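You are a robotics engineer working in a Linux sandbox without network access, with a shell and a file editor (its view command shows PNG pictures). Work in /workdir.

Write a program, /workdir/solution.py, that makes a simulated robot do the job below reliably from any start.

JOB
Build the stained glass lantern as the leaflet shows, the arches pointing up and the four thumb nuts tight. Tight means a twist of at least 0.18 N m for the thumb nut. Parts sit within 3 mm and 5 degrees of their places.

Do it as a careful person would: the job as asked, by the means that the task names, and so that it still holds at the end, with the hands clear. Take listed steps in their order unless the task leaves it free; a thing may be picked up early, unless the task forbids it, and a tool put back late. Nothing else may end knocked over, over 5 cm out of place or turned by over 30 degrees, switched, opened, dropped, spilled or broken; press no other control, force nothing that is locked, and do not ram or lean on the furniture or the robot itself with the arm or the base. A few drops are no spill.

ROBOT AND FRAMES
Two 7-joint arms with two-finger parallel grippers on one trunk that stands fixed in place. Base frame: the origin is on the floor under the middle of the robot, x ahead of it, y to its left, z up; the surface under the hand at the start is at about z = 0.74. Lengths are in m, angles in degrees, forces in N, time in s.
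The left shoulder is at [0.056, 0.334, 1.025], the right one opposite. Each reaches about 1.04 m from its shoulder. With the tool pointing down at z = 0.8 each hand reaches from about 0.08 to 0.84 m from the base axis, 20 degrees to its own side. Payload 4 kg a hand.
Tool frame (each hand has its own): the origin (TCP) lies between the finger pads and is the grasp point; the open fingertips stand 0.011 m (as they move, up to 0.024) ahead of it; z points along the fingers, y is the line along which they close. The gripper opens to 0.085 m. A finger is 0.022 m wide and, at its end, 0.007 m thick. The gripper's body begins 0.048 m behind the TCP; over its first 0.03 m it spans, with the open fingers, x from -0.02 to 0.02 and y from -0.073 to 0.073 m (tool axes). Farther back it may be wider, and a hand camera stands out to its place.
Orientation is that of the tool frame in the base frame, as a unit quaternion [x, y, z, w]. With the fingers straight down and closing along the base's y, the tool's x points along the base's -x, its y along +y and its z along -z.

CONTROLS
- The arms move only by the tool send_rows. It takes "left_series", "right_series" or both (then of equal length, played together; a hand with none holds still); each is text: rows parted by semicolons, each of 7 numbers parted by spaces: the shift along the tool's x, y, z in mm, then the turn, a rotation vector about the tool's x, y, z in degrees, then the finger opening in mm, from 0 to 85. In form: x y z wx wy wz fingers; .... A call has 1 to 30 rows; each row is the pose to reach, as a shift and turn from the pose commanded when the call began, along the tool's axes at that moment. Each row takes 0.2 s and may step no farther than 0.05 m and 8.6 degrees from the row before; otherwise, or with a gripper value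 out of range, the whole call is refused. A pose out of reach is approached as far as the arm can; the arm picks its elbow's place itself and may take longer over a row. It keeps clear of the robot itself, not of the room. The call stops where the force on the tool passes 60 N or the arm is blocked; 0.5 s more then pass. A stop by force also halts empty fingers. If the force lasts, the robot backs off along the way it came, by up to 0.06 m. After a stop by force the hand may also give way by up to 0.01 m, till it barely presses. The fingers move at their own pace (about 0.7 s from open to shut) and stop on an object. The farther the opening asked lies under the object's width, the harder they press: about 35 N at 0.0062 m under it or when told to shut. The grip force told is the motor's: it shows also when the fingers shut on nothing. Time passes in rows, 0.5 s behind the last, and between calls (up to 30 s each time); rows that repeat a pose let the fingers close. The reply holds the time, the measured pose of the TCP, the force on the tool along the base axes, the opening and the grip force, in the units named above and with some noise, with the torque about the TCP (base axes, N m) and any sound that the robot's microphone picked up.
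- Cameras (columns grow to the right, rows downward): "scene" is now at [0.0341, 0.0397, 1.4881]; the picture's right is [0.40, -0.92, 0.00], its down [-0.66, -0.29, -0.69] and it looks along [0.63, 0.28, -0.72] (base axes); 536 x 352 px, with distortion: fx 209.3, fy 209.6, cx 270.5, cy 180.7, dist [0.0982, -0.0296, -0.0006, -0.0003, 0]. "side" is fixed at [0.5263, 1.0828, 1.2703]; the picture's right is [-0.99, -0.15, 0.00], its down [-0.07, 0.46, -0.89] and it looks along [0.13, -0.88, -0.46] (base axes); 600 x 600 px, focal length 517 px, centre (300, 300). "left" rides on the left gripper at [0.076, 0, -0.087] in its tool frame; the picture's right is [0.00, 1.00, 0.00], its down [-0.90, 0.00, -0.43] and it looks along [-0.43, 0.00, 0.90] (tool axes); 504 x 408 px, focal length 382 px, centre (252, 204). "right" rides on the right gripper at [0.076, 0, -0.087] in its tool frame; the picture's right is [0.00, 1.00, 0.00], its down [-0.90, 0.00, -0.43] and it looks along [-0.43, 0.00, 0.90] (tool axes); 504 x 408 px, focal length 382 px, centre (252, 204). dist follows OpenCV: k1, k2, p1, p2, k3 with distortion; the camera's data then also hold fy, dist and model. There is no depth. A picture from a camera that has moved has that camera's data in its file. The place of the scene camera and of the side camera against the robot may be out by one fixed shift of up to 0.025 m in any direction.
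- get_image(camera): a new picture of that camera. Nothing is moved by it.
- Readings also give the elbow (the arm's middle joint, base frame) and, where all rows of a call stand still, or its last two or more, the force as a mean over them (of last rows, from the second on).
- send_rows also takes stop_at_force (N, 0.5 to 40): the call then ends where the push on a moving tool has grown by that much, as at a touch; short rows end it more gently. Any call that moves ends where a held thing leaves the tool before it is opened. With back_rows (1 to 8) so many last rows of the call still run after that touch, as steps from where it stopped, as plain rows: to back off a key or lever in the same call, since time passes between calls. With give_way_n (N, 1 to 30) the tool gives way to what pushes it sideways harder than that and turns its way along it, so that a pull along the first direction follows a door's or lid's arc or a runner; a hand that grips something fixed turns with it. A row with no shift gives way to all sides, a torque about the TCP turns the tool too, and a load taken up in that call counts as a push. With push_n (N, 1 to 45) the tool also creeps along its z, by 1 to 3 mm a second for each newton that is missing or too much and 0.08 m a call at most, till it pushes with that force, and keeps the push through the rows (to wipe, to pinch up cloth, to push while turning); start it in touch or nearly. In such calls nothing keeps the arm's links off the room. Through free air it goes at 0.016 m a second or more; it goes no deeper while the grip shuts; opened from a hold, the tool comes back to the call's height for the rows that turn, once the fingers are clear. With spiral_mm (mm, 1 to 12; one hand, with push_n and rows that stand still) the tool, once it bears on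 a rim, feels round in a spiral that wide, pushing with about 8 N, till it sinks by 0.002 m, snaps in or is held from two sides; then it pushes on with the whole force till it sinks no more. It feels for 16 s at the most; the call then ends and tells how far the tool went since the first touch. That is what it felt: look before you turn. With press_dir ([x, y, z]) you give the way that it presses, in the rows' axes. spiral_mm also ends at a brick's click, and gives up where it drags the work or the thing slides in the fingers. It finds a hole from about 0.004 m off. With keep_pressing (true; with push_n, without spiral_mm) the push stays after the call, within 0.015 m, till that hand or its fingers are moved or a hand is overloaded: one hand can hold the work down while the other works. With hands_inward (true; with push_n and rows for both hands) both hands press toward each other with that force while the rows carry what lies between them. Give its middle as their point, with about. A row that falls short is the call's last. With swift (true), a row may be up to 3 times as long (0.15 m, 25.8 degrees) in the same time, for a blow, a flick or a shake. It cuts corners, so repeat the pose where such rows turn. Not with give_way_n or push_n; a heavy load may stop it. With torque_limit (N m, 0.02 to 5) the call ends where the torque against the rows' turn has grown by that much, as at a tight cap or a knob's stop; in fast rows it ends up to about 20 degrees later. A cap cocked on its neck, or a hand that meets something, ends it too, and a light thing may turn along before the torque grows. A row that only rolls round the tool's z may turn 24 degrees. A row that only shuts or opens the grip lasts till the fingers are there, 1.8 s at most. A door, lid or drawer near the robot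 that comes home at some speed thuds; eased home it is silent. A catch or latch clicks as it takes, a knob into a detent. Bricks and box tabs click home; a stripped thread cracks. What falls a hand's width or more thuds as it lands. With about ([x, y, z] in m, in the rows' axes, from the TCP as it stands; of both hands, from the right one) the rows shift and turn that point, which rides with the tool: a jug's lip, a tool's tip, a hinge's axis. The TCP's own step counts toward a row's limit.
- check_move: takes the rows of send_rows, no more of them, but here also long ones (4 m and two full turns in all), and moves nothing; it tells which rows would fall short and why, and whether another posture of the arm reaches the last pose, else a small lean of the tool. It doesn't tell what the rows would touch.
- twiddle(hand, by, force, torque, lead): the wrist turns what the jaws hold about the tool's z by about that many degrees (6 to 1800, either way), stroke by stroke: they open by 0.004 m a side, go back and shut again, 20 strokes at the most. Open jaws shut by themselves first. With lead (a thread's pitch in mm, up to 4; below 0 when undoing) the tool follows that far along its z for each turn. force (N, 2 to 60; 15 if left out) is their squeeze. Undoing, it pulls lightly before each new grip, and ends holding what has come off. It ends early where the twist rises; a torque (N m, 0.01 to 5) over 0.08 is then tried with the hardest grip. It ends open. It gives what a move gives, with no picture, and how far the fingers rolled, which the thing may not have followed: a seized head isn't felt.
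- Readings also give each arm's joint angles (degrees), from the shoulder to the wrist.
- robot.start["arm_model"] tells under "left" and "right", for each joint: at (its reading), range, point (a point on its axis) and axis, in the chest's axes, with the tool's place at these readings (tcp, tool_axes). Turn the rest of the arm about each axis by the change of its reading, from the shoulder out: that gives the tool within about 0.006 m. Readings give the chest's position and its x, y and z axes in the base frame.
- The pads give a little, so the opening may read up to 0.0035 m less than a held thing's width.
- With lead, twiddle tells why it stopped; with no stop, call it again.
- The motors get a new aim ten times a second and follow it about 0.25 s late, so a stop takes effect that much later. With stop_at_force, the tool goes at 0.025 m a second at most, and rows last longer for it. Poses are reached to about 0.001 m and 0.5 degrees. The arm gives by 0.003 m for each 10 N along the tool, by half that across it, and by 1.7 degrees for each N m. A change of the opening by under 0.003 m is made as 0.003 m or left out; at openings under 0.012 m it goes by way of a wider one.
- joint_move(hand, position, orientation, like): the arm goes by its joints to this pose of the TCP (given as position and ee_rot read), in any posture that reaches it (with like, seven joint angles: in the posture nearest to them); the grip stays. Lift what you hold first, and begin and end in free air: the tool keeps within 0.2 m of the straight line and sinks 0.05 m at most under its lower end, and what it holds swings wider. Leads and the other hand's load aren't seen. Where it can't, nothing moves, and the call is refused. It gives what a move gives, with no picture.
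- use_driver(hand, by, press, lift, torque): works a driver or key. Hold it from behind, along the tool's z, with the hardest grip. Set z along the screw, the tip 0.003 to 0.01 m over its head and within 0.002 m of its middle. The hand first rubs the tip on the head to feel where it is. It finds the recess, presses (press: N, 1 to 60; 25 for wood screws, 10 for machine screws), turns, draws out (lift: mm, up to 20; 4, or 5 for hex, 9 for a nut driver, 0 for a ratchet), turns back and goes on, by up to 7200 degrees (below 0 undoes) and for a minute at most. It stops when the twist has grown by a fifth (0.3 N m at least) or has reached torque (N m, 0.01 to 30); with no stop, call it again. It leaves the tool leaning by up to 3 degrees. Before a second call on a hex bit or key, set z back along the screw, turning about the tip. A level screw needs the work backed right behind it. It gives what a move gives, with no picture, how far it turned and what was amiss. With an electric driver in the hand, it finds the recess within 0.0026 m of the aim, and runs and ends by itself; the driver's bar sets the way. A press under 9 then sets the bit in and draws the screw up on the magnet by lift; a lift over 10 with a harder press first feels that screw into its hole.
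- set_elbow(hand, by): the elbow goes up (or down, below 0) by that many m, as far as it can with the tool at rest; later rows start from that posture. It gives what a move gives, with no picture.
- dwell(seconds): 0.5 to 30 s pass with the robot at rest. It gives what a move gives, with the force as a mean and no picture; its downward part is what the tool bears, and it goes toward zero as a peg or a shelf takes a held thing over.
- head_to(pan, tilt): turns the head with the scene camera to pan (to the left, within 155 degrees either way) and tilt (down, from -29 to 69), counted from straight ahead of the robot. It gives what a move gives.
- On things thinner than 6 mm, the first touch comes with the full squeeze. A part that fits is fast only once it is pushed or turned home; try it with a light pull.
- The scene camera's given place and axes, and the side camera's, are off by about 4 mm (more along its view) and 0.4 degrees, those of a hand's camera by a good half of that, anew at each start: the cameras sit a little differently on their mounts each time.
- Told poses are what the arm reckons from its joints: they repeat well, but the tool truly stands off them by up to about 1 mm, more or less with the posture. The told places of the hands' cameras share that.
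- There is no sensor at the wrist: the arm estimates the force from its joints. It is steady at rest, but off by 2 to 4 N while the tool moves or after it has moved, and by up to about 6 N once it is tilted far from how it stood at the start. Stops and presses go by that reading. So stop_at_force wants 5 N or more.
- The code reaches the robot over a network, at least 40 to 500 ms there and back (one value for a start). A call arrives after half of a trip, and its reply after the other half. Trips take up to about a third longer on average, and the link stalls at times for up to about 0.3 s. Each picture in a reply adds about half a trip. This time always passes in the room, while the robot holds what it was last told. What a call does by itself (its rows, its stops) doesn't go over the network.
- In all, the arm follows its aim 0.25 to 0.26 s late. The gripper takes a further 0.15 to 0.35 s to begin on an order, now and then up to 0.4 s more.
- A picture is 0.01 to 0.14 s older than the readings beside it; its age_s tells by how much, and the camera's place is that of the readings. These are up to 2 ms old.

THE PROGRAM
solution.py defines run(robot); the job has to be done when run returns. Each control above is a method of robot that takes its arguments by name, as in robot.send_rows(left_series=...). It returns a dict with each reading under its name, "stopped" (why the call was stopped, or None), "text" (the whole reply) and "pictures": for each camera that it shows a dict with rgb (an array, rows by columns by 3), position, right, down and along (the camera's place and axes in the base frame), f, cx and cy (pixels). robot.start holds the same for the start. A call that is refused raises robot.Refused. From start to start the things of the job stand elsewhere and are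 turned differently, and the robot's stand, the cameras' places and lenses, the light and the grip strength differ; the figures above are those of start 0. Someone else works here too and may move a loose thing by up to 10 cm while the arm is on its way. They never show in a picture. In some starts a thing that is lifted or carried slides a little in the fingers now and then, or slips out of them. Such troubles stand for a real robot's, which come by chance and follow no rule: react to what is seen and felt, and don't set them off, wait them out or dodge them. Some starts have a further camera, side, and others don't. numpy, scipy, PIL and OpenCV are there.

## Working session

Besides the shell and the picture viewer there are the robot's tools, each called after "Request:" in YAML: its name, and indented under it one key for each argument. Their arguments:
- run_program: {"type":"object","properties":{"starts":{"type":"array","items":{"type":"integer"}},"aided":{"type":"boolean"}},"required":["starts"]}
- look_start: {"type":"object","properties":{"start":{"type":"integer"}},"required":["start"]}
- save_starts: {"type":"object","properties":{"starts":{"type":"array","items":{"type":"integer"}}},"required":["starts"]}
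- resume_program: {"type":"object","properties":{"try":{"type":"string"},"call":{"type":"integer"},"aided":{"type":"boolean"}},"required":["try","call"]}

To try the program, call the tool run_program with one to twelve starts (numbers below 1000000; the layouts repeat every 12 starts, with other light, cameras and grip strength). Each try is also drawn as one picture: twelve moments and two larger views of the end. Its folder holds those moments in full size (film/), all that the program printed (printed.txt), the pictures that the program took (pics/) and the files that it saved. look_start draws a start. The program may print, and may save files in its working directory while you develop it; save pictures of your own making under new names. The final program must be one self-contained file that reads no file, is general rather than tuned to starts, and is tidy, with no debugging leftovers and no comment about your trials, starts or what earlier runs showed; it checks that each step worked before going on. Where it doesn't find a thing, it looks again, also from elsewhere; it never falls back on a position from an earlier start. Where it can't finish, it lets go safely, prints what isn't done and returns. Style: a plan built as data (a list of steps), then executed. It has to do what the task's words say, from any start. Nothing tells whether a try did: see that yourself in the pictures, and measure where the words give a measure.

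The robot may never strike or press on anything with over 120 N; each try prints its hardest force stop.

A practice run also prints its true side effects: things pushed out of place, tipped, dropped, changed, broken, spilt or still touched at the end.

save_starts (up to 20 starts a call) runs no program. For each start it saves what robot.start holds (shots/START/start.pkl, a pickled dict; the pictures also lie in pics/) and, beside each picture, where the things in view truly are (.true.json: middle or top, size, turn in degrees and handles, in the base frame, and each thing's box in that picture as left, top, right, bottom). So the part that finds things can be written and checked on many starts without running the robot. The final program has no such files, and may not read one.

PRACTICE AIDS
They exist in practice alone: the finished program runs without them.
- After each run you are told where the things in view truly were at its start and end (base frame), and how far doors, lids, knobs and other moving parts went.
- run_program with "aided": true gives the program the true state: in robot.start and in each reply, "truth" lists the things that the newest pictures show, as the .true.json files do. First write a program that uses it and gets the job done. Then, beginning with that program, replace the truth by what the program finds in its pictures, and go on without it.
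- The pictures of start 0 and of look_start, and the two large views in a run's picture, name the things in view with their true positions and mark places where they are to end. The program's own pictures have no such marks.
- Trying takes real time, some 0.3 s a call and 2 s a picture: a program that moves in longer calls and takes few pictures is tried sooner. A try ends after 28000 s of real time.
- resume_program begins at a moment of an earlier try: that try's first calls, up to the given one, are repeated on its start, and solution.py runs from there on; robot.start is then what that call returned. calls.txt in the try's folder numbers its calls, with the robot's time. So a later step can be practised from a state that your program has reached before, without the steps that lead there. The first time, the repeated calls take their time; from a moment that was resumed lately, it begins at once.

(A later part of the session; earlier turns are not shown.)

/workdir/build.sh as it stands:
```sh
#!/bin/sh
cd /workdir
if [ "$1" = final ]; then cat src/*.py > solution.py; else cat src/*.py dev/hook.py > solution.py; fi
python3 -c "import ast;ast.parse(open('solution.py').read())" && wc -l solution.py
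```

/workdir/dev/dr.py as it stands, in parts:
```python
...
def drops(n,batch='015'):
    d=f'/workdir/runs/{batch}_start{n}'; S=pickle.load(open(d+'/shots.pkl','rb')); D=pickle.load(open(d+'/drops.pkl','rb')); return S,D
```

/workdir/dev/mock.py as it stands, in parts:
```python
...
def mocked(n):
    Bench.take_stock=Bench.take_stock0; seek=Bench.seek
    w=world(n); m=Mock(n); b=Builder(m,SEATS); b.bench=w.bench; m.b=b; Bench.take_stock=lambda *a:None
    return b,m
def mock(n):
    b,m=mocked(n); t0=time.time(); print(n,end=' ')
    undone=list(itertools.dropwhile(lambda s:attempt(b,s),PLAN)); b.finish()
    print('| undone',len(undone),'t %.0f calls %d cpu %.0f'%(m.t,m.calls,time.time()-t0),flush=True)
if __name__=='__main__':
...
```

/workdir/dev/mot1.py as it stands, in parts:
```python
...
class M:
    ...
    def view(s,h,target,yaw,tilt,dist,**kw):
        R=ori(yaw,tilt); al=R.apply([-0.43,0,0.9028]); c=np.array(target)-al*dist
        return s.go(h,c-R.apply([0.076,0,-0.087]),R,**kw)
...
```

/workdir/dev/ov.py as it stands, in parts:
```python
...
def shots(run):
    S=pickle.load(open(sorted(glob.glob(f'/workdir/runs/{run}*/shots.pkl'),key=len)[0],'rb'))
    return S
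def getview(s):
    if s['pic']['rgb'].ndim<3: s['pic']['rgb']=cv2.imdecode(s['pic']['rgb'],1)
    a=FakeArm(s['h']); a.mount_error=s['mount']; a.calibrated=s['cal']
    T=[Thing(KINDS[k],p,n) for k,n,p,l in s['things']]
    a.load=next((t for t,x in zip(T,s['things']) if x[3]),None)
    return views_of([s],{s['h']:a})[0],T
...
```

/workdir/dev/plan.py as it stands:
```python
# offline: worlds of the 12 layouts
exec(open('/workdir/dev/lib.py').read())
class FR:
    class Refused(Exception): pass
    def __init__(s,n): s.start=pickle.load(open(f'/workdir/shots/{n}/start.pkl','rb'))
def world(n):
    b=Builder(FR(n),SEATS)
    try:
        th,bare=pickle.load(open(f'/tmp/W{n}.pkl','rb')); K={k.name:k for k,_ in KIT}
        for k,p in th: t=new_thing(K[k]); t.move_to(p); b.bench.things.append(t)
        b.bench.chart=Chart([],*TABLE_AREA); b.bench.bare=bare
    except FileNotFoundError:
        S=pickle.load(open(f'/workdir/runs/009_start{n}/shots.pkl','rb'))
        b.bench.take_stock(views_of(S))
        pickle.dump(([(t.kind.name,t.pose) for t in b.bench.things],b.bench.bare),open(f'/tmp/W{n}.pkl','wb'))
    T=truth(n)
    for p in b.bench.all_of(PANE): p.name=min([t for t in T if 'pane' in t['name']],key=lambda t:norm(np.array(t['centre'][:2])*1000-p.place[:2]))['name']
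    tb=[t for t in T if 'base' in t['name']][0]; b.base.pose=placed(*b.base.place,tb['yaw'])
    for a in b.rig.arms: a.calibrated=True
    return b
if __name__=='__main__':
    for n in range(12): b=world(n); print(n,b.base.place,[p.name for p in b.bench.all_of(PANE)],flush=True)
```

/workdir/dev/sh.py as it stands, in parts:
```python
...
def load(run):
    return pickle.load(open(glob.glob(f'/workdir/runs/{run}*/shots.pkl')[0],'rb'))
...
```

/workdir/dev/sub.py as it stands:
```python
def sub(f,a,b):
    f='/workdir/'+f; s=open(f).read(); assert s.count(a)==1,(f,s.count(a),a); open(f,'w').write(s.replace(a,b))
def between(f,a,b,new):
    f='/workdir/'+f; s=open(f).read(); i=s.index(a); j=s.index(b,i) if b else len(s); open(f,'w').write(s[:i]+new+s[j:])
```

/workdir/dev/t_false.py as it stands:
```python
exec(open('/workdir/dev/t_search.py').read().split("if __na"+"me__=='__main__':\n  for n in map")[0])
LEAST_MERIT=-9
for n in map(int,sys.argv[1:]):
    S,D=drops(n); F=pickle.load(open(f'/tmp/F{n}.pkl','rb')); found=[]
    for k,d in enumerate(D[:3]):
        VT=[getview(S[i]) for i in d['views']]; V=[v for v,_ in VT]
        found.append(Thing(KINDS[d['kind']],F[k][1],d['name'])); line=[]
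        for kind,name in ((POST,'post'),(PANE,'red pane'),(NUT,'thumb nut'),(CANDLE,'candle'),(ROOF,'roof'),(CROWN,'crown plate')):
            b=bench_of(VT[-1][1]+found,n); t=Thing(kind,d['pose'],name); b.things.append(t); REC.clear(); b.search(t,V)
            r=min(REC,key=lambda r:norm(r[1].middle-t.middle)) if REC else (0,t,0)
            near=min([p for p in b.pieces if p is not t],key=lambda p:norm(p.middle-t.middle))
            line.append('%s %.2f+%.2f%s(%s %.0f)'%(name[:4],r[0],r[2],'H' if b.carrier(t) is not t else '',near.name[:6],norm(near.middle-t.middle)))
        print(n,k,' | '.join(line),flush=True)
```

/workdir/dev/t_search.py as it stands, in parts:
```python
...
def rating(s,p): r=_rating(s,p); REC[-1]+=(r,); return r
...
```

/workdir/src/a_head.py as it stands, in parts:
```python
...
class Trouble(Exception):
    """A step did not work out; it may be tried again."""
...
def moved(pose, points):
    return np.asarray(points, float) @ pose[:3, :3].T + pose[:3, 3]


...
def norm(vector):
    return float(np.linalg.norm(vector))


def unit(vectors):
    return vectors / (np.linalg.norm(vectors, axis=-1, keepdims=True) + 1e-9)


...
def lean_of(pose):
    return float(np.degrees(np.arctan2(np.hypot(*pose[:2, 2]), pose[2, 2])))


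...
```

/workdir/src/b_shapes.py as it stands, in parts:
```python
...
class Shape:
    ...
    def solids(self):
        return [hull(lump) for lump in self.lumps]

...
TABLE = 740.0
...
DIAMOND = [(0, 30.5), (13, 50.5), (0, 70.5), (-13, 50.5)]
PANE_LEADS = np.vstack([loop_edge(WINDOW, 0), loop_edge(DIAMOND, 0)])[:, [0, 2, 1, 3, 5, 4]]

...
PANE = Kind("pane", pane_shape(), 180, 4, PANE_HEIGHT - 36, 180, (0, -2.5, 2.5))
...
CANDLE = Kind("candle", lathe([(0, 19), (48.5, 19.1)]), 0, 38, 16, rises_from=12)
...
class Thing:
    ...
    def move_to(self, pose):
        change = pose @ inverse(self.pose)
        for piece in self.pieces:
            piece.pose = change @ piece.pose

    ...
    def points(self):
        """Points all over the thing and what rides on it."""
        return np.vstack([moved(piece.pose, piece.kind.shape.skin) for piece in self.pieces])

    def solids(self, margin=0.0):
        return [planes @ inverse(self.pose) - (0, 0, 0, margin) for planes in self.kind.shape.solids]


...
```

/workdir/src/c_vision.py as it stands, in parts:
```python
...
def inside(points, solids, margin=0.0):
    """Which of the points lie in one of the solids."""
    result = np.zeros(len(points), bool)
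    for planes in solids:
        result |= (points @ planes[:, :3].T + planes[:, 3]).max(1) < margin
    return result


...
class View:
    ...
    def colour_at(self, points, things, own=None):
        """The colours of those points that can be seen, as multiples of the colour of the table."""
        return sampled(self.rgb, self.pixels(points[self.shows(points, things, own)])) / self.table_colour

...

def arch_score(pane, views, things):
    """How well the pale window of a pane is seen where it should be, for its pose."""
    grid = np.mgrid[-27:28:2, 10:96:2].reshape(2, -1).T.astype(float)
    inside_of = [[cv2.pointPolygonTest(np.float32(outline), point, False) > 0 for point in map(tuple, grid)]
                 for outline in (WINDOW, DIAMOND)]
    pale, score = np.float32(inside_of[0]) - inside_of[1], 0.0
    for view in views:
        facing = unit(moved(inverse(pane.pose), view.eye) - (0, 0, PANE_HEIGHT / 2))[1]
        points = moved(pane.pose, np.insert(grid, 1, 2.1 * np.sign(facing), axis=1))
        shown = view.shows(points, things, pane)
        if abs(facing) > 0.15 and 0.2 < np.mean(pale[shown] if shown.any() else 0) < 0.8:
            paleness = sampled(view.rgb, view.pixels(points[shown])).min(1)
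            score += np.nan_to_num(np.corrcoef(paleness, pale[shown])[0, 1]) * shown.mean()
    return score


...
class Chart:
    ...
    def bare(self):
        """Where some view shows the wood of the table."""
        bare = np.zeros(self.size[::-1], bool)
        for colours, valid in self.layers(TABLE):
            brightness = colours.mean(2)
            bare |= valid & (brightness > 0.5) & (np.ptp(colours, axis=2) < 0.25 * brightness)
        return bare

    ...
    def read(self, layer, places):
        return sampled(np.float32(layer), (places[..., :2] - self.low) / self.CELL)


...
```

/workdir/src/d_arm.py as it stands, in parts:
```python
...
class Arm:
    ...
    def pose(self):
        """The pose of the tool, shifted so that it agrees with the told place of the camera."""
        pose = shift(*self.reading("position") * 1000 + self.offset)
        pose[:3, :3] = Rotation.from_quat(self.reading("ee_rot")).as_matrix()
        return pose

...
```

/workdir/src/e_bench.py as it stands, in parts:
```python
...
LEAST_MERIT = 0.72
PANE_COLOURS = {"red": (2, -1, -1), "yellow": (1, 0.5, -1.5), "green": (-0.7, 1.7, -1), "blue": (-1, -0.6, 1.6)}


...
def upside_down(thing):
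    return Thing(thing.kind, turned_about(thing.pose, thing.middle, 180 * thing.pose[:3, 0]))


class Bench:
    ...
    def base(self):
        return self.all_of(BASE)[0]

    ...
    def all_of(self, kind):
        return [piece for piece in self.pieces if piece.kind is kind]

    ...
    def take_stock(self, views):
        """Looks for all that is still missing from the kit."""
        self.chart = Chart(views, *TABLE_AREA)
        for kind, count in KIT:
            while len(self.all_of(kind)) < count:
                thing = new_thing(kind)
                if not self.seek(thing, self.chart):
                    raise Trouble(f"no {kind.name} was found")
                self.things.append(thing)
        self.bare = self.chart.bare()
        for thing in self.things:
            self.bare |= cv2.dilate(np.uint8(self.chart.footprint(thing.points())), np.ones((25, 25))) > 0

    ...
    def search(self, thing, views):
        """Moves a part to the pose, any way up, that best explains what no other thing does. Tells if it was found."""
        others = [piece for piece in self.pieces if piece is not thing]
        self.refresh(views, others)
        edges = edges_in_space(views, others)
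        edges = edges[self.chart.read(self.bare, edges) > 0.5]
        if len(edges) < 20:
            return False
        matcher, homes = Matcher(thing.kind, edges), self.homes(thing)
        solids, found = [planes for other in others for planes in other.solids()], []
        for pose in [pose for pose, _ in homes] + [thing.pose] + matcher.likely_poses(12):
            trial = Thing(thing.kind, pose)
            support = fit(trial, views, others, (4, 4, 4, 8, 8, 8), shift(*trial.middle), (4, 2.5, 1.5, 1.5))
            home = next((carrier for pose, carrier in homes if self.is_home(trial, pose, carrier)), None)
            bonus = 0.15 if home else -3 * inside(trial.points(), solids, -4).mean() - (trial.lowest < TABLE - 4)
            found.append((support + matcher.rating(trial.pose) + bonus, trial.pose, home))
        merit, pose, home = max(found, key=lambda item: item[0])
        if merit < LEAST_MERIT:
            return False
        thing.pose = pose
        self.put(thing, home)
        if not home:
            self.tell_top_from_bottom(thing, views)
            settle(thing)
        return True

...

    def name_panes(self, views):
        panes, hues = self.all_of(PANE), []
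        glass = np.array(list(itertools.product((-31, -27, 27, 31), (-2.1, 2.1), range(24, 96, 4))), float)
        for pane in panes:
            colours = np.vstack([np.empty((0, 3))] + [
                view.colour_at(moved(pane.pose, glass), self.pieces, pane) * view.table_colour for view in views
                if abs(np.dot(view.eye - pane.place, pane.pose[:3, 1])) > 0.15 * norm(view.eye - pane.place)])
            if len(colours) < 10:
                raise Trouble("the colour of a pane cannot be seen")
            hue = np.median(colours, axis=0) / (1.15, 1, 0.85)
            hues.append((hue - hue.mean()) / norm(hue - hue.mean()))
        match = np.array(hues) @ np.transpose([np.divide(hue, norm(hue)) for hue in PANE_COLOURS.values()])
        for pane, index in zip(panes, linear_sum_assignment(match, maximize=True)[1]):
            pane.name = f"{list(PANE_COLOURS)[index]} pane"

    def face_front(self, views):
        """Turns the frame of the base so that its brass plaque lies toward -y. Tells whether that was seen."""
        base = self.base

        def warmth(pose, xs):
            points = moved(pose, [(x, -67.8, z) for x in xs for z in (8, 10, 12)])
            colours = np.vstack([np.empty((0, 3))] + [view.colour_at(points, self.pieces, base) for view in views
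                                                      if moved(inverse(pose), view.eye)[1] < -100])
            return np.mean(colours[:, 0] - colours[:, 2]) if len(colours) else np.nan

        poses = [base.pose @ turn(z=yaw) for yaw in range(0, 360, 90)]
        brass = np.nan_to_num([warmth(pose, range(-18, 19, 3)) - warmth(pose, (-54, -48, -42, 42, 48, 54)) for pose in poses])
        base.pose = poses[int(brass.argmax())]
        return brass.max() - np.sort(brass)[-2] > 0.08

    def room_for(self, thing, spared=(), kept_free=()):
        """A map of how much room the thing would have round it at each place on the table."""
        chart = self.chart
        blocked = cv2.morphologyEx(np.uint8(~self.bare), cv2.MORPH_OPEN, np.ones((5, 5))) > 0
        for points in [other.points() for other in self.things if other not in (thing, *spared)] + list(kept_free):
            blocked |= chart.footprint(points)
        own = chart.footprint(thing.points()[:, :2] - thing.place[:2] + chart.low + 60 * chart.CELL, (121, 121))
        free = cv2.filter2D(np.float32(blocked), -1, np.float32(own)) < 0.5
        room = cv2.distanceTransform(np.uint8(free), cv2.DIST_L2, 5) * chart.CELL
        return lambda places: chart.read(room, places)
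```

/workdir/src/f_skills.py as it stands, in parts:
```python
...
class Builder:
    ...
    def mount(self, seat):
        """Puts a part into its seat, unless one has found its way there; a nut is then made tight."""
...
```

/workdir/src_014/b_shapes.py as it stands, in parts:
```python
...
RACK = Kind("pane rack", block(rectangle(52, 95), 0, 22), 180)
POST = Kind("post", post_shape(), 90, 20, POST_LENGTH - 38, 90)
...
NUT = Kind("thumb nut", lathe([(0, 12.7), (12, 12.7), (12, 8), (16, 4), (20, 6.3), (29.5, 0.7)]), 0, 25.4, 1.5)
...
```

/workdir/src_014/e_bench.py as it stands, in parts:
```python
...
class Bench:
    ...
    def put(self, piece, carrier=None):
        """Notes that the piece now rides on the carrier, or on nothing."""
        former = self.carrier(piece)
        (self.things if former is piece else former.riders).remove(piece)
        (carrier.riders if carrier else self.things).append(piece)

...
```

View /workdir/v/m.png

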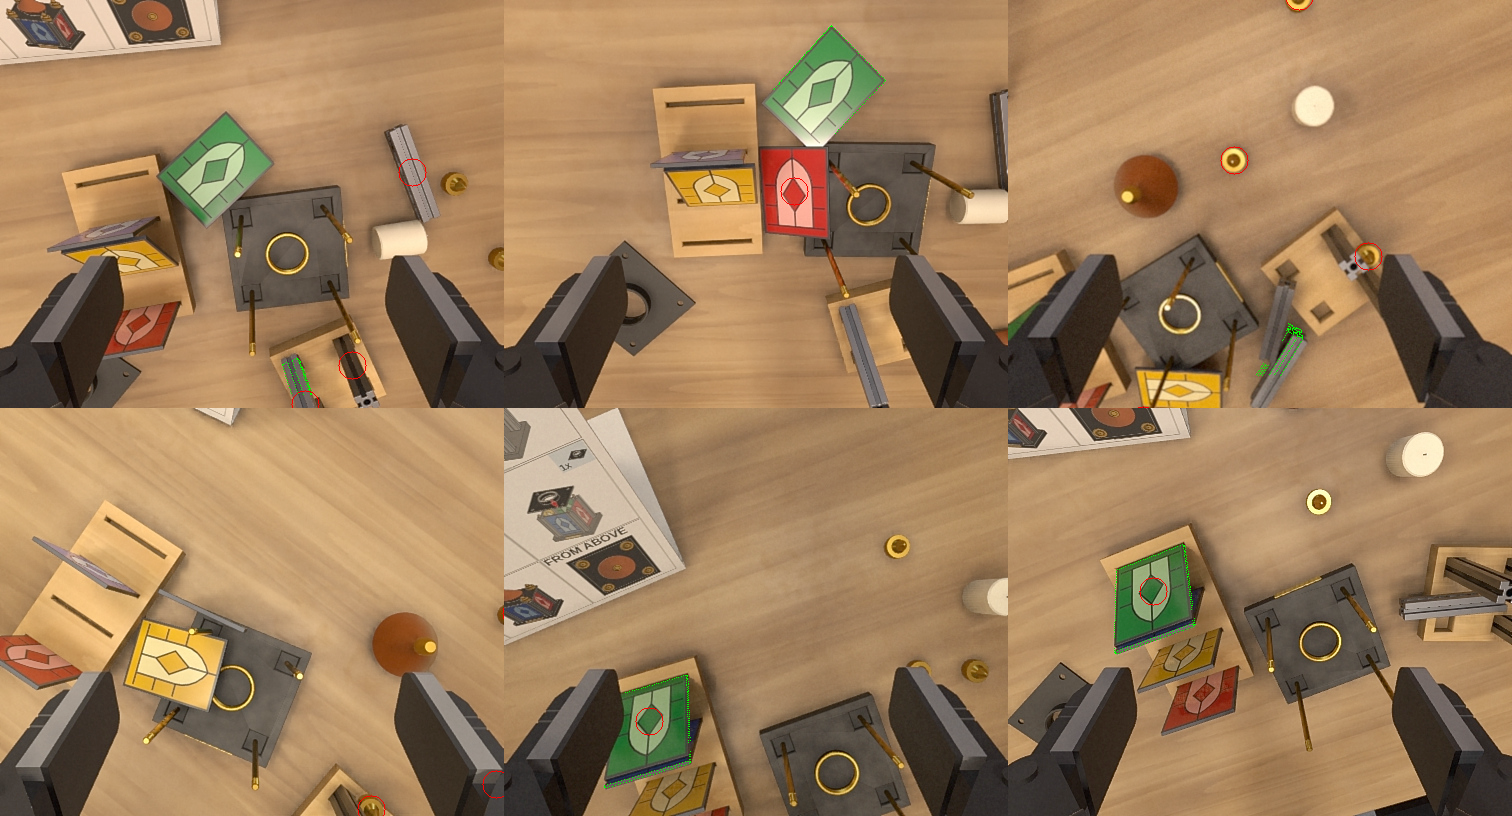

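View /workdir/v/b.png

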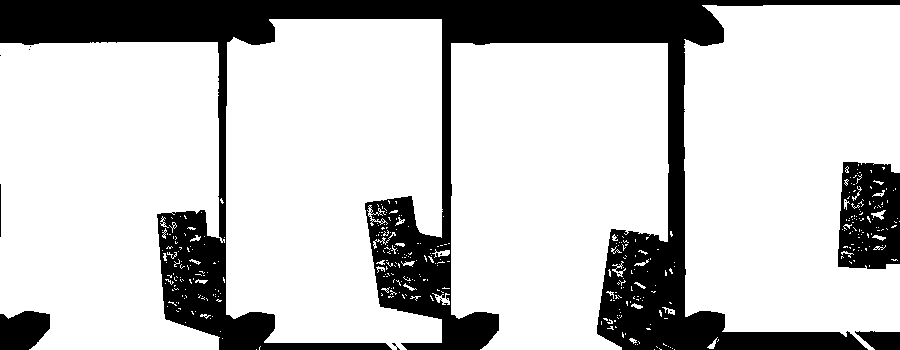

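```bash
cd /workdir && python3 - <<'EOF'
exec(open('/workdir/dev/sub.py').read())
sub('src/c_vision.py','''def arch_score(pane''','''def colour_scores(pane, views, things):
    """How well the glass of a pane matches each of the colours; all 0 if it cannot be seen."""
    glass = moved(pane.pose, list(itertools.product((-31, -27, 27, 31), (-2.1, 2.1), range(24, 96, 4))))
    colours = [colour * view.table_colour for view in views if abs(unit(view.eye - pane.middle) @ pane.pose[:3, 1]) > 0.15
               for colour in view.colour_at(glass, things, pane)]
    hue = np.median(colours, axis=0) / (1.15, 1, 0.85) if len(colours) >= 10 else np.zeros(3)
    return unit(np.array(list(PANE_COLOURS.values()))) @ unit(hue - hue.mean())


def arch_score(pane''')
sub('src/e_bench.py','''PANE_COLOURS = {"red": (2, -1, -1), "yellow": (1, 0.5, -1.5), "green": (-0.7, 1.7, -1), "blue": (-1, -0.6, 1.6)}
''','')
sub('src/b_shapes.py','''PANE_LEADS =''','''PANE_COLOURS = {"red pane": (2, -1, -1), "yellow pane": (1, 0.5, -1.5),
                "green pane": (-0.7, 1.7, -1), "blue pane": (-1, -0.6, 1.6)}
PANE_LEADS =''')
between('src/e_bench.py','    def name_panes','    def face_front','''    def name_panes(self, views):
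        panes = self.all_of(PANE)
        scores = np.array([colour_scores(pane, views, self.pieces) for pane in panes])
        if not scores.any(axis=1).all():
            raise Trouble("the colour of a pane cannot be seen")
        for pane, index in zip(panes, linear_sum_assignment(scores, maximize=True)[1]):
            pane.name = list(PANE_COLOURS)[index]

''')
sub('src/e_bench.py','''        self.bare = self.chart.bare()
''','''        self.bare = cv2.medianBlur(np.uint8(self.chart.bare()), 9) > 0
''')
sub('src/e_bench.py','''        chart = self.chart
        blocked = cv2.morphologyEx(np.uint8(~self.bare), cv2.MORPH_OPEN, np.ones((5, 5))) > 0
''','''        chart, blocked = self.chart, ~self.bare
''')
sub('src/e_bench.py','''            bonus = 0.15 if home else -3 * inside(trial.points(), solids, -4).mean() - (trial.lowest < TABLE - 4)
            found.append((support + matcher.rating(trial.pose) + bonus, trial.pose, home))
''','''            doubt = -0.15 if home else (3 * inside(trial.points(), solids, -4).mean() + (trial.lowest < TABLE - 4)
                                        + 1 - self.chart.read(self.bare, trial.points()).mean())
            if thing.kind is PANE:
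                scores = colour_scores(trial, views, [trial, *others])
                doubt += scores.max() - scores[list(PANE_COLOURS).index(thing.name)]
            found.append((support + matcher.rating(trial.pose) - doubt, trial.pose, home))
''')
sub('dev/t_false.py',"b.search(t,V)","MM=[0]; b.search(t,V)")
sub('dev/t_false.py',"LEAST_MERIT=-9","""class LM:
    def __gt__(s,m): MM[0]=m; return False
    __array_ufunc__=None
LEAST_MERIT=LM()""")
sub('dev/t_false.py',"'%s %.2f+%.2f%s(%s %.0f)'%(name[:4],r[0],r[2],","'%s %.2f=%.2f+%.2f%s(%s %.0f)'%(name[:4],MM[0],r[0],r[2],")
import pickle,cv2,numpy as np
for n in range(12):
    th,b=pickle.load(open(f'/tmp/W{n}.pkl','rb')); pickle.dump((th,cv2.medianBlur(np.uint8(b),9)>0),open(f'/tmp/W{n}.pkl','wb'))
EOF
cat > /tmp/a.py <<'EOF'
exec(open('/workdir/dev/t_search.py').read().split("if __na"+"me__=='__main__':\n  for n in map")[0])
for n in (0,1,2,3,4,9,10,11):
    S,D=drops(n); F=pickle.load(open(f'/tmp/F{n}.pkl','rb')); found=[]
    for k,d in enumerate(D):
        t=Thing(KINDS[d['kind']],F[k][1],d['name']); found.append(t)
        if t.kind in (PANE,CANDLE):
            VT=[getview(S[i]) for i in d['views']]; V=[v for v,_ in VT]; T=VT[-1][1]+found[:-1]; u=upside_down(t)
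            f=arch_score if t.kind is PANE else wick_score
            print(n,k,t.name,'lean %.0f'%lean_of(t.pose),colour_scores(t,V,T+[t]) if t.kind is PANE else '','%.2f vs %.2f'%(f(t,V,T+[t]),f(u,V,T+[u])))
EOF
export OMP_NUM_THREADS=1 OPENBLAS_NUM_THREADS=1
python3 /tmp/a.py
(timeout 500 python3 dev/t_false.py 0 1 2 3 > /tmp/s1.txt 2>&1 & timeout 500 python3 dev/t_false.py 4 9 10 11 > /tmp/s2.txt 2>&1; wait; cat /tmp/s1.txt /tmp/s2.txt)
```

```text
0 1 green pane lean 103 [-0.68  0.11  0.95 -0.16] 4.50 vs 2.93
0 3 yellow pane lean 36 [ 0.69  1.    0.38 -1.  ] 4.59 vs 3.07
0 4 candle lean 90  0.45 vs 0.03
0 6 red pane lean 96 [-0.68  0.11  0.95 -0.15] 2.02 vs 1.47
1 1 green pane lean 0 [-0.05  0.72  0.93 -0.75] 2.34 vs 1.72
1 4 yellow pane lean 110 [ 0.64  1.    0.44 -1.  ] 3.99 vs 2.45
1 7 red pane lean 90 [ 1.    0.67 -0.39 -0.64] 2.28 vs 1.76
2 1 green pane lean 0 [-0.28  0.54  0.99 -0.58] 2.50 vs 1.82
2 4 yellow pane lean 91 [ 0.67  1.    0.4  -1.  ] 4.30 vs 2.84
2 6 candle lean 0  0.14 vs 0.00
2 8 red pane lean 100 [ 1.    0.71 -0.33 -0.68] 4.32 vs 2.91
3 0 green pane lean 90 [-0.72  0.06  0.93 -0.1 ] 4.20 vs 2.90
3 1 yellow pane lean 24 [ 0.67  1.    0.4  -1.  ] 2.53 vs 1.80
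3 3 red pane lean 90 [ 1.    0.64 -0.42 -0.61] 4.11 vs 2.48
4 1 green pane lean 14 [-0.47  0.36  1.   -0.4 ] 3.35 vs 2.58
4 4 yellow pane lean 90 [ 0.66  1.    0.42 -1.  ] 4.05 vs 2.51
4 6 candle lean 0  0.32 vs 0.00
4 8 red pane lean 3 [ 0.96  0.83 -0.15 -0.81] 3.24 vs 2.61
9 1 green pane lean 35 [-0.6   0.22  0.98 -0.26] 2.52 vs 1.56
9 4 yellow pane lean 32 [ 0.66  1.    0.41 -1.  ] 4.38 vs 3.02
9 6 candle lean 0  0.61 vs 0.00
10 1 green pane lean 35 [-0.6   0.21  0.97 -0.25] 2.42 vs 1.46
10 4 yellow pane lean 90 [ 0.66  1.    0.42 -1.  ] 4.12 vs 2.70
10 6 candle lean 0  0.71 vs 0.00
10 8 red pane lean 31 [ 1.    0.71 -0.33 -0.68] 3.35 vs 2.89
11 1 green pane lean 0 [-0.21  0.6   0.98 -0.64] 2.62 vs 1.89
11 4 yellow pane lean 75 [ 0.7   1.    0.37 -0.99] 3.13 vs 2.38
11 7 red pane lean 90 [ 1.    0.68 -0.38 -0.64] 4.46 vs 2.91
0 0 post 0.37=0.22+0.00H(base 66) | red  0.27=0.26+0.05(yellow 35) | thum 0.51=0.44+0.07(red pa 11) | cand 0.43=0.42+0.01(base 23) | roof 0.28=0.22+0.06(red pa 94) | crow 0.38=0.34+0.03(red pa 37)
0 1 post 0.49=0.40+0.09(blue p 179) | red  0.58=0.87+0.16(yellow 3) | thum 0.39=0.32+0.10(green  134) | cand 0.35=0.24+0.11(red pa 56) | roof 0.26=0.11+0.00H(base 102) | crow 0.54=0.52+0.11(green  180)
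0 2 post 0.43=0.33+0.10(green  135) | red  0.22=0.26+0.11(green  117) | thum 0.40=0.37+0.12(green  132) | cand 0.42=0.40+0.01(base 23) | roof 0.28=0.13+0.00H(base 103) | crow 0.27=0.12+0.00H(base 65)
1 0 post 0.46=0.31+0.00H(base 66) | red  0.17=0.39+0.04(post 244) | thum 0.35=0.20+0.00H(base 99) | cand 0.53=0.46+0.06(base 22) | roof 0.31=0.16+0.00H(base 102) | crow 0.28=0.13+0.00H(base 65)
1 1 post 0.31=0.31+0.00(base 68) | red  0.20=0.25+0.11(green  108) | thum 0.34=0.32+0.02(blue p 29) | cand 0.54=0.39+0.00H(base 25) | roof 0.22=0.21+0.06(green  102) | crow 0.32=0.17+0.00H(base 66)
1 2 post 0.30=0.30+0.00(base 63) | red  0.44=0.48+0.10(green  114) | thum 0.42=0.35+0.07(blue p 21) | cand 0.48=0.33+0.00H(base 24) | roof 0.33=0.18+0.00H(base 102) | crow 0.29=0.19+0.10(thumb  138)
2 0 post 0.33=0.30+0.03(green  41) | red  0.19=0.15+0.04(base 48) | thum 0.49=0.39+0.09(green  39) | cand 0.36=0.30+0.06(base 21) | roof 0.33=0.30+0.03(green  43) | crow 0.42=0.38+0.04(blue p 29)
2 1 post 0.35=0.20+0.00H(base 64) | red  0.49=0.41+0.08(blue p 224) | thum 0.46=0.42+0.08(roof 210) | cand 0.29=0.17+0.11(roof 193) | roof 0.27=0.12+0.00H(base 101) | crow 0.26=0.11+0.00H(base 64)
2 2 post 0.30=0.15+0.00H(base 66) | red  0.23=0.23+0.00H(base 47) | thum 0.28=0.13+0.00H(green  89) | cand 0.34=0.30+0.04(base 22) | roof 0.28=0.13+0.00H(base 103) | crow 0.27=0.12+0.00H(base 64)
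3 0 post 0.46=0.38+0.08(blue p 121) | red  0.22=0.30+0.07(blue p 114) | thum 0.33=0.21+0.12(roof 64) | cand 0.38=0.37+0.00(base 25) | roof 0.85=0.87+0.13(roof 27) | crow 0.27=0.12+0.00H(base 64)
3 1 post 0.48=0.41+0.07(blue p 102) | red  0.17=0.19+0.01H(blue p 52) | thum 0.30=0.20+0.11(roof 57) | cand 0.27=0.26+0.07(roof 42) | roof 0.86=0.89+0.12(roof 27) | crow 0.42=0.49+0.04(blue p 149)
4 0 post 0.45=0.36+0.09(base 183) | red  0.45=0.38+0.08(base 197) | thum 0.17=0.09+0.08(roof 36) | cand 0.39=0.24+0.00H(base 24) | roof 0.33=0.24+0.09(base 180) | crow 0.37=0.31+0.06(base 174)
4 1 post 0.42=0.27+0.00H(base 64) | red  0.07=0.13+0.00H(blue p 50) | thum 0.33=0.29+0.04(red pa 20) | cand 0.40=0.25+0.00H(base 26) | roof 0.26=0.11+0.00H(base 103) | crow 0.30=0.15+0.00H(base 65)
4 2 post 0.46=0.31+0.00H(green  26) | red  0.07=0.07+0.00(base 157) | thum 0.35=0.25+0.10(base 187) | cand 0.37=0.32+0.05(base 25) | roof 0.32=0.23+0.09(base 183) | crow 0.44=0.33+0.11(base 188)
9 0 post 0.41=0.26+0.00H(base 66) | red  0.18=0.37+0.04(yellow 48) | thum 0.47=0.39+0.08(red pa 25) | cand 0.45=0.38+0.07(red pa 41) | roof 0.48=0.42+0.05(yellow 35) | crow 0.39=0.41+0.02(post 232)
9 1 post 0.49=0.34+0.00H(base 64) | red  0.17=0.21+0.00H(green  31) | thum 0.41=0.34+0.11(green  153) | cand 0.50=0.46+0.04(base 18) | roof 0.34=0.26+0.09(green  109) | crow 0.49=0.42+0.10(green  155)
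9 2 post 0.39=0.24+0.00H(base 66) | red  0.14=0.16+0.00H(green  32) | thum 0.52=0.42+0.10(red pa 19) | cand 0.31=0.29+0.02(base 25) | roof 0.31=0.31+0.05(blue p 27) | crow 0.30=0.28+0.02(green  42)
10 0 post 0.41=0.26+0.00H(base 65) | red  0.19=0.23+0.10(green  93) | thum 0.45=0.45+0.09(green  122) | cand 0.42=0.27+0.00H(base 25) | roof 0.26=0.11+0.00H(base 102) | crow 0.27=0.12+0.00H(base 66)
10 1 post 0.34=0.32+0.07(green  144) | red  0.19=0.20+0.00H(green  34) | thum 0.44=0.40+0.10(green  152) | cand 0.45=0.30+0.00H(base 26) | roof 0.29=0.14+0.00H(base 101) | crow 0.26=0.11+0.00H(base 66)
10 2 post 0.48=0.33+0.00H(base 66) | red  0.21=0.24+0.11(green  121) | thum 0.36=0.38+0.09(green  150) | cand 0.43=0.28+0.00H(base 26) | roof 0.32=0.28+0.05(green  120) | crow 0.31=0.16+0.00H(base 66)
11 0 post 0.31=0.16+0.00H(post 58) | red  -0.11=0.07+0.00(base 152) | thum 0.35=0.29+0.05(yellow 18) | cand 0.34=0.31+0.03(base 22) | roof 0.22=0.17+0.05(blue p 84) | crow 0.23=0.08+0.00H(base 66)
11 1 post 0.64=0.49+0.00H(post 60) | red  0.06=0.11+0.00H(blue p 51) | thum 0.30=0.15+0.00H(green  73) | cand 0.34=0.31+0.03(base 21) | roof 0.27=0.12+0.00H(base 102) | crow 0.25=0.10+0.00H(base 66)
```

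```bash
cd /workdir && cat > dev/t_recover.py <<'EOF'
# offline: can the planner get each really dropped part back into its seat? (kinematic stand-in)
exec(open('/workdir/dev/mock.py').read().split("if __na"+"me__=='__main__':\n    for n in sys")[0])
KINDS={k.name:k for k in list(globals().values()) if isinstance(k,Kind)}
for n in map(int,sys.argv[1:]):
    d0=f'/workdir/runs/015_start{n}'; S=pickle.load(open(d0+'/shots.pkl','rb')); D=pickle.load(open(d0+'/drops.pkl','rb')); F=pickle.load(open(f'/tmp/F{n}.pkl','rb'))
    for k,d in enumerate(D):
        if not F[k][0]: continue
        b,m=mocked(n); P=b.bench
        seen=S[d['views'][-1]]['things']
        P.all_of(RACK)[0].move_to([p for kk,_,p,_ in seen if kk==RACK.name][0])
        i=next(i for i,s in enumerate(SEATS) if s.part==d['name'])
        for s in SEATS[:i]:
            t=next(p for p in P.pieces if p.name==s.part and p not in P.base.riders); P.put(t,P.base); t.move_to(P.base.pose@s.pose)
        t=min([p for p in P.pieces if p.name==d['name']],key=lambda p:norm(p.middle-Thing(p.kind,F[k][1]).middle)); P.put(t); t.pose=F[k][1]
        for p in [p for p in P.pieces if p.name==d['name'] and p is not t and p.kind is NUT]: p.name='x'
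        for p in P.all_of(POST):
            if p is not t and p not in P.base.riders: p.name='x'
        clash=inside(t.points(),[pl for o in P.pieces if o is not t for pl in o.solids()],-3).any()
        print(n,k,d['name'],'lean %.0f low %.0f'%(lean_of(t.pose),t.lowest-TABLE),'CLASH' if clash else '',end=' -> '); t0=time.time()
        try: b.mount(SEATS[i]); print('OK',end='')
        except Trouble as e: print('FAIL',e,end='')
        print(' cpu %.0f'%(time.time()-t0),flush=True)
EOF
export OMP_NUM_THREADS=1 OPENBLAS_NUM_THREADS=1
(timeout 570 python3 dev/t_recover.py 0 1 2 3 > /tmp/s1.txt 2>&1 & timeout 570 python3 dev/t_recover.py 4 9 10 11 > /tmp/s2.txt 2>&1; wait; cat /tmp/s1.txt /tmp/s2.txt)
```

```text
0 0 post lean 0 low 6 CLASH -> post:l0 OK cpu 0
0 1 green pane lean 103 low 0  -> green :l8 [hand_over] green :r42 [hand_over] green :l52 OK cpu 5
0 2 post lean 90 low 0  -> post:r45 [set_down] post:l0 OK cpu 1
0 3 yellow pane lean 36 low 21  -> yellow:l14 [hand_over] yellow:r54 [hand_over] yellow:l60 OK cpu 5
0 4 candle lean 90 low 0  -> candle:r45 [set_down] candle:l0 OK cpu 2
0 5 post lean 37 low 17 CLASH -> post:l37 OK cpu 0
0 6 red pane lean 96 low 0  -> red pa:l15 [hand_over] red pa:r42 [hand_over] red pa:l53 OK cpu 5
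0 7 roof lean 115 low 0  -> roof:r39 [set_down] roof:l24 OK cpu 2
0 8 crown plate lean 0 low 0  -> crown :l0 OK cpu 0
1 0 post lean 75 low 0  -> post:r15 [set_down] post:r45 [set_down] post:r0 OK cpu 2
1 1 green pane lean 0 low 7 CLASH -> green :l0 OK cpu 0
1 2 thumb nut lean 0 low 0  -> thumb :l0 OK cpu 0
1 3 post lean 90 low 0  -> post:r0 [set_down] post:r0 [set_down] post:l45 [set_down] post:r0 OK cpu 4
1 4 yellow pane lean 110 low 0  -> yellow:l3 [hand_over] yellow:r55 OK cpu 1
1 5 thumb nut lean 0 low 0  -> thumb :r0 OK cpu 0
1 6 post lean 90 low 0  -> post:r5 [set_down] post:r0 [set_down] post:l45 [set_down] post:r0 OK cpu 4
1 7 red pane lean 90 low 0  -> FAIL no hand can get at the red pane cpu 0
1 8 thumb nut lean 0 low 0  -> thumb :l0 OK cpu 0
1 9 roof lean 115 low 0  -> FAIL no hand can get at the roof cpu 0
2 0 post lean 90 low 0  -> post:l0 [set_down] post:l45 [set_down] post:l0 OK cpu 3
2 1 green pane lean 0 low 23  -> green :l2 OK cpu 0
2 2 thumb nut lean 0 low 0  -> thumb :l0 OK cpu 0
2 3 post lean 78 low 0  -> post:l46 [set_down] post:l45 [set_down] post:l0 OK cpu 2
2 4 yellow pane lean 91 low 0 CLASH -> FAIL no hand can get at the yellow pane cpu 0
2 6 candle lean 0 low 0  -> candle:l10 OK cpu 1
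2 7 post lean 90 low 0  -> post:r45 [set_down] post:l0 OK cpu 2
2 8 red pane lean 100 low 4  -> red pa:l40 [hand_over] red pa:r60 [hand_over] red pa:l30 OK cpu 4
2 9 roof lean 0 low 0  -> roof:l20 OK cpu 0
2 10 crown plate lean 0 low 0  -> crown :l0 OK cpu 0
3 0 green pane lean 90 low 0  -> green :l20 [hand_over] green :r55 OK cpu 1
3 1 yellow pane lean 24 low 0 CLASH -> yellow:l15 [hand_over] yellow:r38 [hand_over] yellow:l30 OK cpu 6
3 2 thumb nut lean 123 low 0  -> thumb :l47 [set_down] thumb :l28 OK cpu 2
3 3 red pane lean 90 low 0  -> red pa:l0 [hand_over] red pa:r45 OK cpu 1
3 4 thumb nut lean 127 low 0  -> thumb :r43 [set_down] thumb :l36 OK cpu 3
3 5 crown plate lean 15 low 0  -> crown :l15 OK cpu 0
4 0 post lean 90 low 0  -> post:l4 [set_down] post:l45 [set_down] post:l0 OK cpu 4
4 1 green pane lean 14 low 0 CLASH -> green :l21 [hand_over] green :r30 [hand_over] green :l38 OK cpu 7
4 2 thumb nut lean 4 low 19  -> FAIL no hand can get at the thumb nut cpu 1
4 3 post lean 90 low 19  -> post:r45 [set_down] post:r0 OK cpu 1
4 4 yellow pane lean 90 low 0 CLASH -> FAIL no hand can get at the yellow pane cpu 0
4 5 thumb nut lean 123 low 0  -> thumb :l39 [set_down] thumb :l21 [set_down] thumb :l0 OK cpu 3
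4 6 candle lean 0 low 0  -> candle:l0 OK cpu 1
4 7 post lean 90 low 21 CLASH -> post:r45 [set_down] post:r0 OK cpu 1
4 8 red pane lean 3 low 6 CLASH -> red pa:l0 OK cpu 0
4 9 thumb nut lean 0 low 0  -> thumb :r40 [set_down] thumb :l0 OK cpu 1
4 10 roof lean 0 low 0  -> roof:l20 OK cpu 0
4 11 crown plate lean 0 low 3  -> crown :l10 OK cpu 0
9 0 post lean 75 low 0  -> post:r15 [set_down] post:r45 [set_down] post:r0 OK cpu 3
9 1 green pane lean 35 low 23  -> green :l66 [hand_over] green :r40 [hand_over] green :l35 OK cpu 6
9 2 thumb nut lean 0 low 0  -> thumb :r30 [set_down] thumb :l0 OK cpu 1
9 3 post lean 90 low 0  -> post:r0 [set_down] post:r45 [set_down] post:r0 OK cpu 2
9 4 yellow pane lean 32 low 19  -> yellow:l19 [hand_over] yellow:r40 [hand_over] yellow:l67 OK cpu 5
9 5 thumb nut lean 0 low 0  -> thumb :r30 [set_down] thumb :l0 OK cpu 1
9 6 candle lean 0 low 0  -> candle:r0 OK cpu 1
9 7 post lean 0 low 6 CLASH -> post:l0 OK cpu 0
9 8 thumb nut lean 0 low 0  -> thumb :r0 OK cpu 0
9 9 roof lean 0 low 0  -> roof:r0 OK cpu 0
10 0 post lean 90 low 21  -> post:l0 [set_down] post:l45 [set_down] post:l0 OK cpu 3
10 1 green pane lean 35 low 24  -> green :l15 [hand_over] green :r40 [hand_over] green :l67 OK cpu 5
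10 2 thumb nut lean 0 low 0  -> thumb :l0 OK cpu 0
10 3 post lean 12 low 10 CLASH -> post:l12 OK cpu 0
10 4 yellow pane lean 90 low 0  -> FAIL no hand can get at the yellow pane cpu 0
10 5 thumb nut lean 123 low 0  -> thumb :r39 [set_down] thumb :r36 OK cpu 2
10 6 candle lean 0 low 0  -> candle:r10 OK cpu 1
10 7 post lean 90 low 0  -> post:r45 [set_down] post:r0 OK cpu 1
10 8 red pane lean 31 low 15 CLASH -> red pa:l20 [hand_over] red pa:r40 [hand_over] red pa:l38 OK cpu 5
10 9 thumb nut lean 0 low 20  -> FAIL no hand can get at the thumb nut cpu 1
10 10 roof lean 133 low 0  -> roof:l18 [set_down] roof:l40 [set_down] roof:l24 OK cpu 2
10 11 crown plate lean 0 low 23  -> crown :l0 OK cpu 0
11 0 post lean 76 low 0  -> post:r17 [set_down] post:r0 [set_down] post:r0 [set_down] post:r0 [set_down] post:r0 [set_down] FAIL no arm can bring the post to its place cpu 7
11 1 green pane lean 0 low 18  -> FAIL no hand can get at the green pane cpu 0
11 2 thumb nut lean 122 low 0  -> thumb :r46 [set_down] thumb :l36 OK cpu 2
11 3 post lean 75 low 0  -> post:r15 [set_down] post:l45 [set_down] post:l0 OK cpu 4
11 4 yellow pane lean 75 low 0 CLASH -> FAIL no hand can get at the yellow pane cpu 0
11 6 post lean 88 low 19 CLASH -> FAIL no hand can get at the post cpu 1
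11 7 red pane lean 90 low 0  -> FAIL no hand can get at the red pane cpu 0
11 8 thumb nut lean 0 low 21  -> thumb :l0 OK cpu 0
11 9 roof lean 0 low 0  -> roof:l20 OK cpu 0
11 10 crown plate lean 0 low 0  -> crown :l0 OK cpu 0
```

```bash
cd /workdir && ./build.sh
```

```text
2000 solution.py
```

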